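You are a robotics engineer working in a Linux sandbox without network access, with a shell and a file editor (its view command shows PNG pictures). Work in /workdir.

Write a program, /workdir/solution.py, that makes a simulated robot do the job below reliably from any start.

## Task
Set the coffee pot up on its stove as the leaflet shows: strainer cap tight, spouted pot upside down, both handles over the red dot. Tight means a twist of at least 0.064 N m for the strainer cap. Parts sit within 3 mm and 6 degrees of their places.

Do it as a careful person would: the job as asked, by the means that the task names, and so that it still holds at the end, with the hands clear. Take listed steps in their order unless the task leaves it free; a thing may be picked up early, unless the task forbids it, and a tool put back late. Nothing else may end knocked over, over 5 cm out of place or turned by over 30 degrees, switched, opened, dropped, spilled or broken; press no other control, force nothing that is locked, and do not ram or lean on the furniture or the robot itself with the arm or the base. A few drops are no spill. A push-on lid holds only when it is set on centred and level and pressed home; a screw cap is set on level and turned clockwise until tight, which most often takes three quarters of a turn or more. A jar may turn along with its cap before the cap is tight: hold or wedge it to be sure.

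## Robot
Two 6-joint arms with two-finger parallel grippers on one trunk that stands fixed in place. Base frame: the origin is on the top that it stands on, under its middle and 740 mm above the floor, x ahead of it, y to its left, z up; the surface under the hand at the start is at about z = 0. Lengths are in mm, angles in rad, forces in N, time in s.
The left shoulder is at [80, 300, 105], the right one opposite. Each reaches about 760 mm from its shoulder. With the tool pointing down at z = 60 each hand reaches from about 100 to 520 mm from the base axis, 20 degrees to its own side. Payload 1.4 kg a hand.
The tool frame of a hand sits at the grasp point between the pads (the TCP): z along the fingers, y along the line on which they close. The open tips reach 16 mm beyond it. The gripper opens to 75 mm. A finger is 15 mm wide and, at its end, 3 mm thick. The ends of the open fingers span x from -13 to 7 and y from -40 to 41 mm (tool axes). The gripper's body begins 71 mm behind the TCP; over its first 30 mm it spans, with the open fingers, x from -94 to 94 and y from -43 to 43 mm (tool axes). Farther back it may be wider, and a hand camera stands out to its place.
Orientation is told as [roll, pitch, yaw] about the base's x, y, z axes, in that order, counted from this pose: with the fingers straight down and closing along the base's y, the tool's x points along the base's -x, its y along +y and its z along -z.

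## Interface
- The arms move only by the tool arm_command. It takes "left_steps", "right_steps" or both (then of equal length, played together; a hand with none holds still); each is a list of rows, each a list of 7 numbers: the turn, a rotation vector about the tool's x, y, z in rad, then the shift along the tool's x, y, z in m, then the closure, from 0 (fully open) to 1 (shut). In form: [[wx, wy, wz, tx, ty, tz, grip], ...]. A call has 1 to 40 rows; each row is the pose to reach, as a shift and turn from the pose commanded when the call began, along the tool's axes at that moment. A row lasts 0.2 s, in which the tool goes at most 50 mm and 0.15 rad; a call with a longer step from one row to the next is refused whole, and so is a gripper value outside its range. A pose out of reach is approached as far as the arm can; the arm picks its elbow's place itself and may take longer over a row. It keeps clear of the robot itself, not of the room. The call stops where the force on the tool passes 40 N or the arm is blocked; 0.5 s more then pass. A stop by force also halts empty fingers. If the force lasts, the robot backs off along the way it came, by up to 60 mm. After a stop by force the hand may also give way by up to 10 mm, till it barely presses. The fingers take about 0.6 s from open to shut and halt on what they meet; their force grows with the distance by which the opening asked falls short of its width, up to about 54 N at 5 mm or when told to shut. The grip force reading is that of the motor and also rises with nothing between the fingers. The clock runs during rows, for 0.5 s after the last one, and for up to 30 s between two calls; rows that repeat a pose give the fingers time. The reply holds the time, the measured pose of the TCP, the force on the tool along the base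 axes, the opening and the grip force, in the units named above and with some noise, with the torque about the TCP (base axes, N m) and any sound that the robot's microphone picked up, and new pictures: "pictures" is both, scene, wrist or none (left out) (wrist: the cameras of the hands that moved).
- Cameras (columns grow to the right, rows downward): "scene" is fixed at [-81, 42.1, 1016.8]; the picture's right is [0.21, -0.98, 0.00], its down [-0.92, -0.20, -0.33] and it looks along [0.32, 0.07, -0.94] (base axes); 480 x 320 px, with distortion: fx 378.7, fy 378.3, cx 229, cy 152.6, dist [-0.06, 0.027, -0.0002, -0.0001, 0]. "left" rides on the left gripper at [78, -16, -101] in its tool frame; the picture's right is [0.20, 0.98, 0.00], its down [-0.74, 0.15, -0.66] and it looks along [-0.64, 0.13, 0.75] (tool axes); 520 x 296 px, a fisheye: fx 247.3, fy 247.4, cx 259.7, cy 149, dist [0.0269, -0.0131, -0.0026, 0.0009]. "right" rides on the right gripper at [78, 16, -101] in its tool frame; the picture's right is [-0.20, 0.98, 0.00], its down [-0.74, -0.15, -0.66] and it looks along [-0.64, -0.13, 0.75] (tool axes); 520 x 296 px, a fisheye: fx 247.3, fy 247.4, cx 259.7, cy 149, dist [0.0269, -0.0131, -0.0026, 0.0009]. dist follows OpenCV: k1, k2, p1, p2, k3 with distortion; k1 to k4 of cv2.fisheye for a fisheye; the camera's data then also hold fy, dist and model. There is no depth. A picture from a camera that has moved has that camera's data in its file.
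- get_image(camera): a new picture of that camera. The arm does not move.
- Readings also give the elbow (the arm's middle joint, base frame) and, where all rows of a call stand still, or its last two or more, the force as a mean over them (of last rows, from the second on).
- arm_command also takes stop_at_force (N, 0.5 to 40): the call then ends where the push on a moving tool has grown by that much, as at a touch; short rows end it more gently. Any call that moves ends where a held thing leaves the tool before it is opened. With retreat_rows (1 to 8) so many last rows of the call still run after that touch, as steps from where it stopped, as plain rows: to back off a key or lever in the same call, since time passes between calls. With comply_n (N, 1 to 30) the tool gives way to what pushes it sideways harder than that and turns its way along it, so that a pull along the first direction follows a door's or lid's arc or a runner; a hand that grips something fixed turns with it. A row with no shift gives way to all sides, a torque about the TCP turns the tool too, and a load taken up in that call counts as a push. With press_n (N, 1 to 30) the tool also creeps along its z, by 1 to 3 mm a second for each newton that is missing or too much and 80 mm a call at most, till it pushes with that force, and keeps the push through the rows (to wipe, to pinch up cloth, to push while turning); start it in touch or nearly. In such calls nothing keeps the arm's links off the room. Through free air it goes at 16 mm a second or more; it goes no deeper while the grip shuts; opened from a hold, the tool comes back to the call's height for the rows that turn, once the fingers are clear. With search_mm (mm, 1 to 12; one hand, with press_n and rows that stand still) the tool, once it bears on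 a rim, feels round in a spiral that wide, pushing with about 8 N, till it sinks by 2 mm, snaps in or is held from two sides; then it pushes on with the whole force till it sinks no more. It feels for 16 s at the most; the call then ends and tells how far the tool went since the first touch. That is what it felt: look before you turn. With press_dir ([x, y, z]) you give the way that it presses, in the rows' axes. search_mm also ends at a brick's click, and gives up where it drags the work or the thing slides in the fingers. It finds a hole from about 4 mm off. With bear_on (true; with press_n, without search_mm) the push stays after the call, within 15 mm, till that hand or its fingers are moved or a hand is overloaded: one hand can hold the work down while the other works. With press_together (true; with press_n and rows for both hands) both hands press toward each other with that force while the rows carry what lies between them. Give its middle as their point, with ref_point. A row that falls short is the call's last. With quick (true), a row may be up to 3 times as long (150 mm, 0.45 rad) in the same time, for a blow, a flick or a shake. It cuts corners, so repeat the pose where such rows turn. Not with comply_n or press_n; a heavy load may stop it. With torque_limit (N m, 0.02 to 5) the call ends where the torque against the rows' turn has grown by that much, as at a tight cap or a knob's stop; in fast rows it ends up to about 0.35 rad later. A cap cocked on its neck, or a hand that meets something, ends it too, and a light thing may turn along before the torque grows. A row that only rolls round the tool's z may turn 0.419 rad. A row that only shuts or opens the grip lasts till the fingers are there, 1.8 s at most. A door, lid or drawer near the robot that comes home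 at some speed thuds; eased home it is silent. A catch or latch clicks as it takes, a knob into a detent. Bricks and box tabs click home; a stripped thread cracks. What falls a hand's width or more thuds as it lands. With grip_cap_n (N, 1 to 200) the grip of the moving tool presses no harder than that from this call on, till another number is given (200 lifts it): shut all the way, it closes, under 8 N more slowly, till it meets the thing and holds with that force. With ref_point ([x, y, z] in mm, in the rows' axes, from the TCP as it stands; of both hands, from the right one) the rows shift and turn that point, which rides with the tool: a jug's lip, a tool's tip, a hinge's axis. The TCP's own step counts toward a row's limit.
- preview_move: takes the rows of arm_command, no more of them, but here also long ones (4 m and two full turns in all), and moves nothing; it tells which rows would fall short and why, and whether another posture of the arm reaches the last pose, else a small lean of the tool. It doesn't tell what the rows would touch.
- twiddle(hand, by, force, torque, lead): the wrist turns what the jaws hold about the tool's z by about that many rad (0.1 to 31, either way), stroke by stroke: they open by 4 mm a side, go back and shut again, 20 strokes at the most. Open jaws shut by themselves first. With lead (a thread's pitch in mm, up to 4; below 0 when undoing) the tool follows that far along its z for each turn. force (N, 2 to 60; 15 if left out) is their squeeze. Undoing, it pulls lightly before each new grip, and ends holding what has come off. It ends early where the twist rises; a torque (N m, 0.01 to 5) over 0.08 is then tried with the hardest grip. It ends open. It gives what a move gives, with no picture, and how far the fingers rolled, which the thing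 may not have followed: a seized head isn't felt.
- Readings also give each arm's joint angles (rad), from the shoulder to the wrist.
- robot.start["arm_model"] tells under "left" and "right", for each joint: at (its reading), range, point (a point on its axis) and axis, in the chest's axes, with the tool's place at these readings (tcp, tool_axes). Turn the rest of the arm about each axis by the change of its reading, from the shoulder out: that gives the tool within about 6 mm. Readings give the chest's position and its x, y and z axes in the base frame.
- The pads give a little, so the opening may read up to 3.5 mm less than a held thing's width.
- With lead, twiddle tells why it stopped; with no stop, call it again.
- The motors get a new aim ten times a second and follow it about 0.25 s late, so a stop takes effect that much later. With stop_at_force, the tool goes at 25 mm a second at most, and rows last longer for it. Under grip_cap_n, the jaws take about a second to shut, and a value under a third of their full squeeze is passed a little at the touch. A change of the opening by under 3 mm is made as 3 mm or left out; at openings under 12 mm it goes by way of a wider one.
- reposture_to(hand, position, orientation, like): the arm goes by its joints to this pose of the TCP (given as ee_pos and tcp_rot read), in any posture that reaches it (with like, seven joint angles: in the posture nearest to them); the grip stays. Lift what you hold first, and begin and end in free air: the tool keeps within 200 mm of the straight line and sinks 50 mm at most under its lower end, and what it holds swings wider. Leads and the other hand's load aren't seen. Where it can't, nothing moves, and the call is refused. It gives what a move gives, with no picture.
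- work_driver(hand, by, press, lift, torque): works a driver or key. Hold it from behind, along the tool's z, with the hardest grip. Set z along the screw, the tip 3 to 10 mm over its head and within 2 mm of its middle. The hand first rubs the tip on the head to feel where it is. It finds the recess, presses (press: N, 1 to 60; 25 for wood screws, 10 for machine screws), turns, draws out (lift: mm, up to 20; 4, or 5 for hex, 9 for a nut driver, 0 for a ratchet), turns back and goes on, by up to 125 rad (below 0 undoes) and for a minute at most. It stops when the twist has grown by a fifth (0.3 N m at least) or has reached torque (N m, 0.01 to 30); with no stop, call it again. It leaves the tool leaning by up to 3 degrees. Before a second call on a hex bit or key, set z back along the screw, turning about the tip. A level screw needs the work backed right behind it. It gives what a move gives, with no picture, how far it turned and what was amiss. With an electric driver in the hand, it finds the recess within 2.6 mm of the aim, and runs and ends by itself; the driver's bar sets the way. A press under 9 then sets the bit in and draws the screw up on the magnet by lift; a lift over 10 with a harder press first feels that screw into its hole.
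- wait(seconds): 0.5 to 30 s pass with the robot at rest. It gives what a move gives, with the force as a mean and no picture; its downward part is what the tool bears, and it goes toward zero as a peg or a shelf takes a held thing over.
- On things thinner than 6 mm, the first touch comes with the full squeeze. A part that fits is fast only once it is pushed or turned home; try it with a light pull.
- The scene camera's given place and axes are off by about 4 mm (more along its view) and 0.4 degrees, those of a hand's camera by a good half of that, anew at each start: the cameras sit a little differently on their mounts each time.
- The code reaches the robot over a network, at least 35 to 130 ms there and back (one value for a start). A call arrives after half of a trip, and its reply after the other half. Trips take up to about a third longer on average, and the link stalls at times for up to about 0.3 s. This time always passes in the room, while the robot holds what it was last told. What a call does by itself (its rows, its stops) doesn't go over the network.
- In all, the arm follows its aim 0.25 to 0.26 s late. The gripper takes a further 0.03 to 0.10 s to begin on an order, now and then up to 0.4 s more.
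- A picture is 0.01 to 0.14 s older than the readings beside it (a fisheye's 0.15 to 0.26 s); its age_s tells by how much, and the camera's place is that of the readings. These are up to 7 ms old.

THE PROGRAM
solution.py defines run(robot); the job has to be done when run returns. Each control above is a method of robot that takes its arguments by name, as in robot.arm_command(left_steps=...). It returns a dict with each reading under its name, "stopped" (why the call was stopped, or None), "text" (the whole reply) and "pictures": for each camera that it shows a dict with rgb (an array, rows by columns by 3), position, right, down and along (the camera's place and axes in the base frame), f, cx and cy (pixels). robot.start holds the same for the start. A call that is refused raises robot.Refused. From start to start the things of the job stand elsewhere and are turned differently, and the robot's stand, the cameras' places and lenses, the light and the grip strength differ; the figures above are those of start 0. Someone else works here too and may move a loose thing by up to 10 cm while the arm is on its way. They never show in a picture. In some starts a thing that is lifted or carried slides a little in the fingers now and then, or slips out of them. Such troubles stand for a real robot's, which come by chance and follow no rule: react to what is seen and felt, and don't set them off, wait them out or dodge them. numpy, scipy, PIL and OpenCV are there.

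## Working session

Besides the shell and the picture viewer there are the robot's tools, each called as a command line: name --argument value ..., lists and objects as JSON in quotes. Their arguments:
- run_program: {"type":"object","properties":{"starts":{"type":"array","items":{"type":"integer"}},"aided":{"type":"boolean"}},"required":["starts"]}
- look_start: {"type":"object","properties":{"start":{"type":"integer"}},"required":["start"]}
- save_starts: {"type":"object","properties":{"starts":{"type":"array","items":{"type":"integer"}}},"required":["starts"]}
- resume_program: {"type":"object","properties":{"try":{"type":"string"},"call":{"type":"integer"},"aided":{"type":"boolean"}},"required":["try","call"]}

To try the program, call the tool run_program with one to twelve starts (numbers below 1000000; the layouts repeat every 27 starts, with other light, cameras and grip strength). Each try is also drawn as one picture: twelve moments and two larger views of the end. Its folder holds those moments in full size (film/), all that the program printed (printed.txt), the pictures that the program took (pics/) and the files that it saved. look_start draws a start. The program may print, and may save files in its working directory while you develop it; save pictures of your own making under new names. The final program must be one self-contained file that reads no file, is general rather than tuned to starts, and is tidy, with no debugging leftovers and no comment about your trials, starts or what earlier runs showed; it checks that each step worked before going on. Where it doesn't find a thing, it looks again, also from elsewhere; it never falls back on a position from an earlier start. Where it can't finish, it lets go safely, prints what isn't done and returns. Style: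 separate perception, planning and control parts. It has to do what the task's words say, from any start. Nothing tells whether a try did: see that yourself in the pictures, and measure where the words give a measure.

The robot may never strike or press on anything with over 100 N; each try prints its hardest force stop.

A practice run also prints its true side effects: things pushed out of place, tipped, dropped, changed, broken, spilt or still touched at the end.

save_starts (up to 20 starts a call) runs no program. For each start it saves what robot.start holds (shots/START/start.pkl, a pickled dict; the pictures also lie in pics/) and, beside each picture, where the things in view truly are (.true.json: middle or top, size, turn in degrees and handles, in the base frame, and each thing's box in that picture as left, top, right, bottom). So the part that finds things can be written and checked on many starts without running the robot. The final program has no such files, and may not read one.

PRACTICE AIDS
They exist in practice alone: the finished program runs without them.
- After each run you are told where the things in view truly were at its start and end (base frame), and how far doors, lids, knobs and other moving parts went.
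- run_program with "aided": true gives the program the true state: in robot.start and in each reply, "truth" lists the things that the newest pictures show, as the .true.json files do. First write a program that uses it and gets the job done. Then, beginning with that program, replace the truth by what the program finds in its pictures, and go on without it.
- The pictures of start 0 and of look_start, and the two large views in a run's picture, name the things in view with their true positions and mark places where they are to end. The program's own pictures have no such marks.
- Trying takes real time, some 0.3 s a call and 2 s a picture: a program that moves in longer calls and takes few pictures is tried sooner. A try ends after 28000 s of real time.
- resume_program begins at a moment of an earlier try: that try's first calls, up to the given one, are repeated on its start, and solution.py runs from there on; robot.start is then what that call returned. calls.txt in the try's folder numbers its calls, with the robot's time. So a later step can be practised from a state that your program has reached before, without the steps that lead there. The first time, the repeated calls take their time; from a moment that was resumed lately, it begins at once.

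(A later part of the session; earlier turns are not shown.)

run_program --starts '[30,40,42,43,44,45,46,47]' --aided true

```text
start 30: the program crashed; ended at 190 s after 56 calls; force stops 0; side effects: none; picture: runs/038_start30/film.png
truly, at the start (base frame, mm): spirit stove middle [357.0, 209.0, 34.0], turned -119.0 degrees; brass burner middle [321.0, -8.0, 12.0], turned -66.0 degrees; water boiler middle [120.0, 145.0, 30.0], turned -69.0 degrees; coffee basket middle [196.0, 342.0, 34.0], turned -144.0 degrees; spouted pot middle [262.0, -189.0, 30.0], turned -119.0 degrees; strainer cap middle [346.0, 411.0, 6.0], turned 28.0 degrees; leaflet middle [569.0, 206.0, 133.0], turned -88.0 degrees
truly, at the end (base frame, mm): 
survey #39 ok; basket dropped #50 [180/21](no hand can move the basket to w)[180/21](no hand can move the basket to w)[180/21](no hand can move the basket to w)[180/21](no hand can move the basket to w)[180/21](no hand can move the basket to w)[180/21](no hand can move the basket to w)[180/21](no hand can move the basket to w) FAILED; Traceback (most recent call last):
  File "<frozen runpy>", line 203, in _run_module_as_main
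  File "<frozen runpy>", line 88, in _run_code
  File "solution.py", line 2757, in run
    _pk.dump(_LOG, open('log.pkl', 'wb'))
    ~~~~~~~~^^^^^^^^^^^^^^^^^^^^^^^^^^^^^
_pickle.PicklingError: Can't pickle <class '<run_path>.Search'>: import of module '<run_path>' failed

start 40: the program crashed; ended at 326 s after 97 calls; force stops 0; side effects: none; picture: runs/038_start40/film.png
truly, at the start (base frame, mm): spirit stove middle [311.0, 189.0, 34.0], turned 75.0 degrees; brass burner middle [379.0, 50.0, 12.0], turned -51.0 degrees; water boiler middle [129.0, 467.0, 30.0], turned 166.0 degrees; coffee basket middle [277.0, 350.0, 34.0], turned 89.0 degrees; spouted pot middle [283.0, -92.0, 30.0], turned 47.0 degrees; strainer cap middle [7.0, 172.0, 6.0], turned -43.0 degrees; leaflet middle [573.0, 175.0, 133.0], turned -88.0 degrees
truly, at the end (base frame, mm): spirit stove middle [310.0, 180.0, 34.0], turned 77.0 degrees; brass burner middle [379.0, 50.0, 12.0], turned -51.0 degrees; water boiler middle [129.0, 467.0, 30.0], turned 166.0 degrees; coffee basket middle [481.0, 341.0, 33.0], turned 131.0 degrees; spouted pot middle [283.0, -92.0, 30.0], turned 47.0 degrees; strainer cap middle [7.0, 172.0, 6.0], turned -43.0 degrees; leaflet middle [597.0, 148.0, 133.0], turned -92.0 degrees
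survey #43 ok; basket dropped #51 [180/180](the left arm was stopped: stoppe)[87/87](the fingers did not close on the)Traceback (most recent call last):
  File "<frozen runpy>", line 203, in _run_module_as_main
  File "<frozen runpy>", line 88, in _run_code
  File "solution.py", line 2757, in run
    _pk.dump(_LOG, open('log.pkl', 'wb'))
    ~~~~~~~~^^^^^^^^^^^^^^^^^^^^^^^^^^^^^
_pickle.PicklingError: Can't pickle <class '<run_path>.Search'>: import of module '<run_path>' failed

start 42: the program crashed; ended at 554 s after 159 calls; force stops 0; side effects: none; picture: runs/038_start42/film.png
truly, at the start (base frame, mm): spirit stove middle [240.0, 9.0, 34.0], turned 2.0 degrees; brass burner middle [294.0, -153.0, 12.0], turned 13.0 degrees; water boiler middle [251.0, 296.0, 30.0], turned 124.0 degrees; coffee basket middle [466.0, 351.0, 34.0], turned -77.0 degrees; spouted pot middle [386.0, -31.0, 30.0], turned 109.0 degrees; strainer cap middle [383.0, 176.0, 6.0], turned 106.0 degrees; leaflet middle [591.0, 26.0, 133.0], turned -79.0 degrees
truly, at the end (base frame, mm): spirit stove middle [240.0, 9.0, 34.0], turned 2.0 degrees; brass burner middle [294.0, -153.0, 12.0], turned 13.0 degrees; water boiler middle [209.0, 144.0, 21.0], turned -149.0 degrees; coffee basket middle [353.0, -223.0, 34.0], turned 55.0 degrees; spouted pot middle [386.0, -31.0, 30.0], turned 109.0 degrees; strainer cap middle [383.0, 176.0, 6.0], turned 106.0 degrees; leaflet middle [591.0, 26.0, 133.0], turned -79.0 degrees
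survey #25 ok; basket dropped #38 [180/180][111/111][0/0] UP #88; boiler dropped #97 solution.py:1130: RuntimeWarning: Mean of empty slice.
  return np.abs(light - terms @ np.linalg.lstsq(terms, light, rcond=None)[0]).mean()
  ret = ret.dtype.type(ret / rcount)
[90/90](the boiler has been moved)[104/90](the boiler has been moved)[90/90](the boiler is not where it was)[90/90](the boiler is not where it was)[90/90](the boiler is not where it was)[90/90](the boiler has been moved)[89/90](the boiler is not where it was) FAILED; Traceback (most recent call last):
  File "<frozen runpy>", line 203, in _run_module_as_main
  File "<frozen runpy>", line 88, in _run_code
  File "solution.py", line 2757, in run
    _pk.dump(_LOG, open('log.pkl', 'wb'))
    ~~~~~~~~^^^^^^^^^^^^^^^^^^^^^^^^^^^^^
_pickle.PicklingError: Can't pickle <class '<run_path>.Search'>: import of module '<run_path>' failed

start 43: the program ran to its end; ended at 139 s after 38 calls; force stops 1, the hardest at 40 N; side effects: pot basket is still touched; picture: runs/038_start43/film.png
truly, at the start (base frame, mm): spirit stove middle [193.0, -153.0, 34.0], turned 102.0 degrees; brass burner middle [408.0, 234.0, 12.0], turned -114.0 degrees; water boiler middle [213.0, 198.0, 30.0], turned -136.0 degrees; coffee basket middle [434.0, 442.0, 34.0], turned 8.0 degrees; spouted pot middle [332.0, -21.0, 30.0], turned -114.0 degrees; strainer cap middle [418.0, 127.0, 6.0], turned 141.0 degrees; leaflet middle [632.0, 165.0, 133.0], turned -78.0 degrees
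truly, at the end (base frame, mm): spirit stove middle [193.0, -153.0, 34.0], turned 102.0 degrees; brass burner middle [408.0, 234.0, 12.0], turned -114.0 degrees; water boiler middle [213.0, 198.0, 30.0], turned -136.0 degrees; coffee basket middle [435.0, 442.0, 36.0], turned 9.0 degrees; spouted pot middle [332.0, -21.0, 30.0], turned -114.0 degrees; strainer cap middle [418.0, 127.0, 6.0], turned 141.0 degrees; leaflet middle [632.0, 165.0, 133.0], turned -78.0 degrees
survey #26 ok; basket setup trouble the left arm was stopped: stopped in row 3 (left hand): the force on the tool passed its limit at 40 N (the readings are from after the stop); the commanded pose is now the measured one; boiler setup trouble the left arm finds no clear way; END ['the burner in its ring'] 3 troubles

start 44: the program ran to its end; ended at 152 s after 51 calls; force stops 0; side effects: none; picture: runs/038_start44/film.png
truly, at the start (base frame, mm): spirit stove middle [331.0, 57.0, 34.0], turned 171.0 degrees; brass burner middle [119.0, -188.0, 12.0], turned 104.0 degrees; water boiler middle [235.0, 203.0, 30.0], turned 127.0 degrees; coffee basket middle [259.0, 380.0, 34.0], turned -43.0 degrees; spouted pot middle [247.0, -133.0, 30.0], turned 51.0 degrees; strainer cap middle [175.0, 48.0, 6.0], turned -121.0 degrees; leaflet middle [587.0, 61.0, 133.0], turned -97.0 degrees
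truly, at the end (base frame, mm): spirit stove middle [331.0, 57.0, 34.0], turned 171.0 degrees; brass burner middle [119.0, -188.0, 12.0], turned 104.0 degrees; water boiler middle [187.0, 169.0, 30.0], turned 152.0 degrees; coffee basket middle [291.0, 393.0, 34.0], turned -43.0 degrees; spouted pot middle [247.0, -133.0, 30.0], turned 51.0 degrees; strainer cap middle [175.0, 48.0, 6.0], turned -121.0 degrees; leaflet middle [587.0, 61.0, 133.0], turned -97.0 degrees
survey #25 ok; basket dropped #34 [0/0] UP #38; boiler dropped #46 [1/0] UP #50; END ['the burner in its ring'] 0 troubles

start 45: the program crashed; ended at 450 s after 147 calls; force stops 0; side effects: none; picture: runs/038_start45/film.png
truly, at the start (base frame, mm): spirit stove middle [206.0, 52.0, 34.0], turned 69.0 degrees; brass burner middle [293.0, -137.0, 12.0], turned -128.0 degrees; water boiler middle [256.0, 430.0, 30.0], turned -142.0 degrees; coffee basket middle [419.0, 414.0, 34.0], turned 107.0 degrees; spouted pot middle [367.0, -292.0, 30.0], turned 3.0 degrees; strainer cap middle [129.0, 200.0, 6.0], turned 108.0 degrees; leaflet middle [624.0, 87.0, 133.0], turned -106.0 degrees
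truly, at the end (base frame, mm): spirit stove middle [206.0, 52.0, 34.0], turned 69.0 degrees; brass burner middle [293.0, -137.0, 12.0], turned -128.0 degrees; water boiler middle [249.0, 350.0, 30.0], turned -69.0 degrees; coffee basket middle [339.0, 199.0, 34.0], turned -56.0 degrees; spouted pot middle [367.0, -292.0, 30.0], turned 3.0 degrees; strainer cap middle [129.0, 200.0, 6.0], turned 108.0 degrees
survey #27 ok; basket dropped #36 [180/169][111/111][90/90][0/0] UP #113; boiler dropped #123 [32/32][0/0] UP #146; Traceback (most recent call last):
  File "<frozen runpy>", line 203, in _run_module_as_main
  File "<frozen runpy>", line 88, in _run_code
  File "solution.py", line 2757, in run
    _pk.dump(_LOG, open('log.pkl', 'wb'))
    ~~~~~~~~^^^^^^^^^^^^^^^^^^^^^^^^^^^^^
_pickle.PicklingError: Can't pickle <class '<run_path>.Search'>: import of module '<run_path>' failed

start 46: the program crashed; ended at 974 s after 257 calls; force stops 0; side effects: none; picture: runs/038_start46/film.png
truly, at the start (base frame, mm): spirit stove middle [180.0, 6.0, 34.0], turned 132.0 degrees; brass burner middle [357.0, -44.0, 12.0], turned -1.0 degrees; water boiler middle [353.0, 99.0, 30.0], turned 19.0 degrees; coffee basket middle [358.0, 337.0, 34.0], turned 75.0 degrees; spouted pot middle [293.0, -202.0, 30.0], turned -39.0 degrees; strainer cap middle [219.0, 181.0, 6.0], turned -58.0 degrees; leaflet middle [574.0, 17.0, 133.0], turned -81.0 degrees
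truly, at the end (base frame, mm): spirit stove middle [180.0, 6.0, 34.0], turned 132.0 degrees; brass burner middle [357.0, -44.0, 12.0], turned -1.0 degrees; water boiler middle [403.0, 116.0, 24.0], turned 8.0 degrees; coffee basket middle [306.0, 361.0, 34.0], turned -97.0 degrees; spouted pot middle [293.0, -202.0, 30.0], turned -39.0 degrees; strainer cap middle [219.0, 181.0, 6.0], turned -58.0 degrees
survey #26 ok; basket dropped #35 [178/175][90/90][0/0] UP #112; boiler dropped #120 solution.py:1130: RuntimeWarning: Mean of empty slice.
  return np.abs(light - terms @ np.linalg.lstsq(terms, light, rcond=None)[0]).mean()
  ret = ret.dtype.type(ret / rcount)
(could not find the boiler)(the right arm finds no clear way)(the right arm finds no clear way)(the right arm finds no clear way)(the right arm finds no clear way)(the right arm finds no clear way)(the right arm finds no clear way) FAILED; Traceback (most recent call last):
  File "<frozen runpy>", line 203, in _run_module_as_main
  File "<frozen runpy>", line 88, in _run_code
  File "solution.py", line 2757, in run
    _pk.dump(_LOG, open('log.pkl', 'wb'))
    ~~~~~~~~^^^^^^^^^^^^^^^^^^^^^^^^^^^^^
_pickle.PicklingError: Can't pickle <class '<run_path>.Search'>: import of module '<run_path>' failed

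start 47: the program crashed; ended at 354 s after 107 calls; force stops 0; side effects: none; picture: runs/038_start47/film.png
truly, at the start (base frame, mm): spirit stove middle [193.0, 91.0, 34.0], turned -160.0 degrees; brass burner middle [316.0, -103.0, 12.0], turned 171.0 degrees; water boiler middle [220.0, 241.0, 30.0], turned -42.0 degrees; coffee basket middle [344.0, 112.0, 34.0], turned 43.0 degrees; spouted pot middle [177.0, -90.0, 30.0], turned 71.0 degrees; strainer cap middle [400.0, 321.0, 6.0], turned 112.0 degrees; leaflet middle [572.0, -31.0, 133.0], turned -77.0 degrees
truly, at the end (base frame, mm): spirit stove middle [109.0, 104.0, 34.0], turned -168.0 degrees; brass burner middle [316.0, -103.0, 12.0], turned 171.0 degrees; water boiler middle [266.0, 177.0, 21.0], turned 15.0 degrees; coffee basket middle [278.0, 380.0, 34.0], turned 126.0 degrees; spouted pot middle [177.0, -90.0, 30.0], turned 71.0 degrees; strainer cap middle [400.0, 321.0, 6.0], turned 112.0 degrees; leaflet middle [572.0, -31.0, 133.0], turned -77.0 degrees
survey #25 ok; basket dropped #38 [180/32][102/87](the basket has been moved)[87/87][0/0] UP #89; boiler dropped #97 [90/90](the boiler has been moved)[91/90](the boiler has been moved)[0/90] UP #106; Traceback (most recent call last):
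  File "<frozen runpy>", line 203, in _run_module_as_main
  File "<frozen runpy>", line 88, in _run_code
  File "solution.py", line 2757, in run
    _pk.dump(_LOG, open('log.pkl', 'wb'))
    ~~~~~~~~^^^^^^^^^^^^^^^^^^^^^^^^^^^^^
_pickle.PicklingError: Can't pickle <class '<run_path>.Search'>: import of module '<run_path>' failed
```

```bash
cd /workdir && ls && wc -l src/*.py && cat build.sh dev_tail.py
```

```text
ba.py
ba0.py
ba5.pkl
build.sh
cstat.py
dev_tail.py
dry.sh
dv.py
e1.py
e10.py
e11.py
e2.py
e3.py
e4.py
e5.py
e6.py
e7.py
e8.py
e9.py
ed.py
fall.py
fing.py
fitkin.py
keep.pkl
kin.py
lg.py
lib.py
pics
pl.sh
plot.py
pv.py
runs
shots
sm.py
solution.py
src
src_021
src_026
src_027
src_029
src_029b
src_031
src_032
src_036
start0
survey_head.py
t_21.py
t_40.py
t_a.py
t_arm.py
t_b.py
t_det.py
t_dry.py
t_err.py
t_fall.py
t_fall2.py
t_foot.py
t_foot2.py
t_foot3.py
t_k.py
t_keep.py
t_keep2.py
t_keep3.py
t_keep4.py
t_keep5.py
t_lag.py
t_lat.py
t_mast.py
t_mount.py
t_o8.py
t_out.py
t_plan.py
t_r2.py
t_right.py
t_scr.py
t_scr2.py
t_scr3.py
t_scr4.py
t_sl.py
t_slide.py
t_slip.py
t_trk.py
t_v.py
t_way.py
t_wick.py
v
vis.py
zoom.py
   186 src/1_geometry.py
   325 src/2_models.py
   145 src/3_perception.py
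   325 src/4_tracking.py
   270 src/5_eyes.py
   575 src/6_planning.py
   238 src/7_control.py
   594 src/8_job.py
  2658 total
#!/bin/bash
# ./build.sh final | dev [experiment.py]
cd /workdir
if [ "$1" = final ]; then cat src/[0-9]_*.py | grep -v '^ *checkpoint(' > solution.py
else cat src/[0-9]_*.py dev_tail.py $2 > solution.py; fi
python3 -c "import ast;ast.parse(open('solution.py').read())" && wc -l solution.py


# ---------------------------------------------------------------- development harness
import pickle as _pk, traceback as _tb, copy as _cp, sys as _sys
np.set_printoptions(precision=2, suppress=True, linewidth=200)
import io as _io
_OUT = _io.StringIO(); _print = print
def print(*a, **k): _print(*a, **k, file=_OUT)
_LOG = []; _S = {'n': 0, 'truth': {}}
def _truth(t):
    n = t['name'].split()[-1]; a = np.radians(t['yaw']); o = {'boiler': -30, 'pot': -14.5, 'stove': -21.5}.get(n, 0)
    return n, np.array([t['centre'][0] + o * cos(a), t['centre'][1] + o * sin(a), t['foot_top_z'][0], t['yaw'], t['tilt']])
def _where():
    f = _sys._getframe(2); out = []
    while f:
        if isinstance(f.f_locals.get('self'), (Job, Survey, Handling, Screwing)) and f.f_code.co_name[0] != '_': out.append(f.f_code.co_name)
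        f = f.f_back
    return '<'.join(out[:3])
class _Robot:
    def __init__(s, r): s.r = r; s.start = r.start; s.Refused = r.Refused
    def __getattr__(s, name):
        def call(**k):
            try: o = getattr(s.r, name)(**k)
            except s.Refused as x: print('#%d REFUSED' % _S['n'], name, x); raise
            _S['n'] += 1
            e = {'n': _S['n'], 'call': name, 'args': k, 'where': _where(), 'reply': {a: b for a, b in o.items() if a not in ('pictures', 'arm_model')}}
            if o.get('pictures'):
                e['pics'] = {c: {**p, 'rgb': cv2.imencode('.png', np.asarray(p['rgb']))[1].tobytes()} for c, p in o['pictures'].items()}
            if 'job' in _S: e['cmd'] = {h: a.commanded for h, a in _S['job'].crew.arms.items()}
            _LOG.append(e)
            if o.get('truth'): _S['truth'] = dict(_truth(t) for t in o['truth'] if 'foot_top_z' in t)
            txt = o.get('text', '')
            snd = [l for l in txt.splitlines() if 'sound' in l.lower() or 'heard' in l.lower()]
            if o.get('stopped') or snd: print('#%d' % _S['n'], 'STOP/SOUND', o.get('stopped'), snd, e['where'])
            return o
        return call
_SKIP = ('robot', 'eyes', 'world', 'lag', 'reply', 'crew', 'arms', 'survey', 'handling', 'screwing', 'last_picture', 'stack')
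def _objects(job):
    o = {'job': job, 'world': job.world, 'eyes': job.eyes, 'survey': job.survey, 'handling': job.handling, 'screwing': job.screwing, 'crew': job.crew, 'stack': job.stack}
    for h, a in job.crew.arms.items(): o[h] = a; o[h + ' lag'] = a.lag
    return o
def checkpoint(_, label, **more):
    more = {k: (tuple(v) if isinstance(v, tuple) else v) for k, v in more.items()}
    print('#%d checkpoint' % _S['n'], label, *(['%s lean %.2f merit %.0f' % (more['transfer'][1], to_polar('left', more['transfer'][2])[4], more['transfer'][0])] if 'transfer' in more else []))
    _LOG.append({'n': _S['n'], 'call': 'checkpoint', 'label': label, 'more': more, 'fixtures': [(f.frame, f.half, f.is_round) for f in _S['job'].eyes.fixtures],
                 'state': _cp.deepcopy({n: {k: v for k, v in o.__dict__.items() if k not in _SKIP and k != 'fixtures'} for n, o in _objects(_S['job']).items()})})
def restore(job, path, n):
    e = [e for e in _pk.load(open(path, 'rb')) if e['call'] == 'checkpoint' and e['n'] == n][-1]; _S['n'] = n
    for name, o in _objects(job).items(): o.__dict__.update(e['state'].get(name, {}))
    for a in job.crew.arms.values(): a.reply = {}
    job.eyes.fixtures = [Solid(*f) for f in e['fixtures']]
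    return e
_fit0, _look0, _init0, _follow0, _press0 = Eyes.fit, Crew.look, Job.__init__, Arm.follow, Arm.press_along
def _fit(s, name, *a, **k):
    f = _fit0(s, name, *a, **k)
    if f: _S.setdefault('fits', []).append('%s %.2f/%d/%.0f' % (name[:3], f.support, len(f.slopes), f.surprise))
    return f
def _look(s, hand, *first):
    _S['fits'] = []; w = s.world
    before = _cp.deepcopy(w.__dict__)
    r = _look0(s, hand, *first)
    _LOG.append({'n': _S['n'], 'call': 'look', 'hand': hand, 'first': first, 'before': before, 'after': _cp.deepcopy({k_: v for k_, v in w.__dict__.items() if k_ != 'covariance'}), 'opening': dict(s.eyes.opening), 'leaflet': s.eyes.leaflet, 'seen': r, 'confirmed': set(s.eyes.confirmed)})
    extra = ''; T = _S['truth']
    for name in first[:1]:
        if name in PARTS and PARTS[name].base in w.things() and w.parent[name] is not None:
            m = _S['job'].stack.miss_of(name)
            if norm(m[:2, 3]) < 25:
                extra = ' MISS %s y%.1f t%.1f' % (m[:3, 3].round(1), np.degrees(yaw_of(m)) * THINGS[name].has_yaw, np.degrees(-m[2, 0] if name == 'boiler' else tilt_of(m))); b = PARTS[name].base
                if name in T and b in T and 'stove' in T:
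                    extra += ' true %s y%.0f t%.0f' % ((rot_z(-radians(T['stove'][3])) @ (T[name][:3] - T[b][:3]) - (0, 0, PARTS[name].seat)).round(1), wrap(radians(T[name][3] - T['stove'][3])) * 57.3 * THINGS[name].has_yaw, T[name][4])
    print('#%d %s %s %s |' % (_S['n'], _where().replace('expect<', '').split('<')[0], hand[0], ','.join(first)), ' '.join(_S['fits']), ('NOT SEEN %s' % (set(first) - r)) if set(first) - r else '', extra)
    return r
def _init(s, robot): _init0(s, robot); _S['job'] = s
def _follow(s, tools, *a, **k):
    q = s.world.joints_at(s.hand, tools[-1]); r = _follow0(s, tools, *a, **k)
    if _VERBOSE: print('#%d   move %s' % (_S['n'], s.hand[0]), 'to', tools[-1][:3, 3].round(0), 'err', (s.tool[:3, 3] - tools[-1][:3, 3]).round(1), 'dq', ((s.joints - q) * 1000).round(0), 'w%.1f' % s.opening)
    return r
def _press(s, tools, push):
    r = _press0(s, tools, push); J = jacobian(s.hand, s.joints); J[:3] /= 1000
    W = np.linalg.solve(J.T, JOINT_STIFFNESS * (s.joints - joints_for(s.hand, s.commanded) - s.lag.expected(0)))
    print('#%d   press twist %.2f lag-twist %.2f F' % (_S['n'], r, W[5]), s.reply[s.hand + '_wrist_force'], 'err', (s.tool[:3, 3] - tools[-1][:3, 3]).round(1))
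    return r
Eyes.fit, Crew.look, Job.__init__, Arm.follow, Arm.press_along = _fit, _look, _init, _follow, _press
_tinit = Trouble.__init__
def _trouble(s, *a):
    Exception.__init__(s, *a); print('#%d TROUBLE' % _S['n'], a, '<'.join(f.name for f in _tb.extract_stack()[::-1][1:7]))
Trouble.__init__ = _trouble
_VERBOSE = False
_run0 = run
def run(robot):
    try: (globals().get('experiment') or _run0)(_Robot(robot))
    except Exception: print(_tb.format_exc())
    finally:
        try:
            T = _S['truth']; T.update(_truth(t) for t in robot.get_image(camera='scene').get('truth') or [] if 'foot_top_z' in t)
            if 'stove' in T: print('FINAL', ' '.join('%s %.1f/%.0f/y%.0f/t%.0f' % (n[:3], norm(T[n][:2] - T['stove'][:2]), T[n][2], wrap(radians(T[n][3] - T['stove'][3])) * 57.3 * THINGS[n].has_yaw, T[n][4]) for n in PARTS if n in T), 'calls', _S['n'])
        except Exception as x: print('nofinal', x)
        print('END', [s.words for s in _S['job'].open_steps()][:1] if 'job' in _S else ''); open('log.txt', 'w').write(_OUT.getvalue())
        _pk.dump(_LOG, open('log.pkl', 'wb'))
        _print('END', [s.words for s in _S['job'].open_steps()][:1] if 'job' in _S else '', _OUT.getvalue().count('TROUBLE'), 'troubles', 'CRASH' * ('Traceback' in _OUT.getvalue()))
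```

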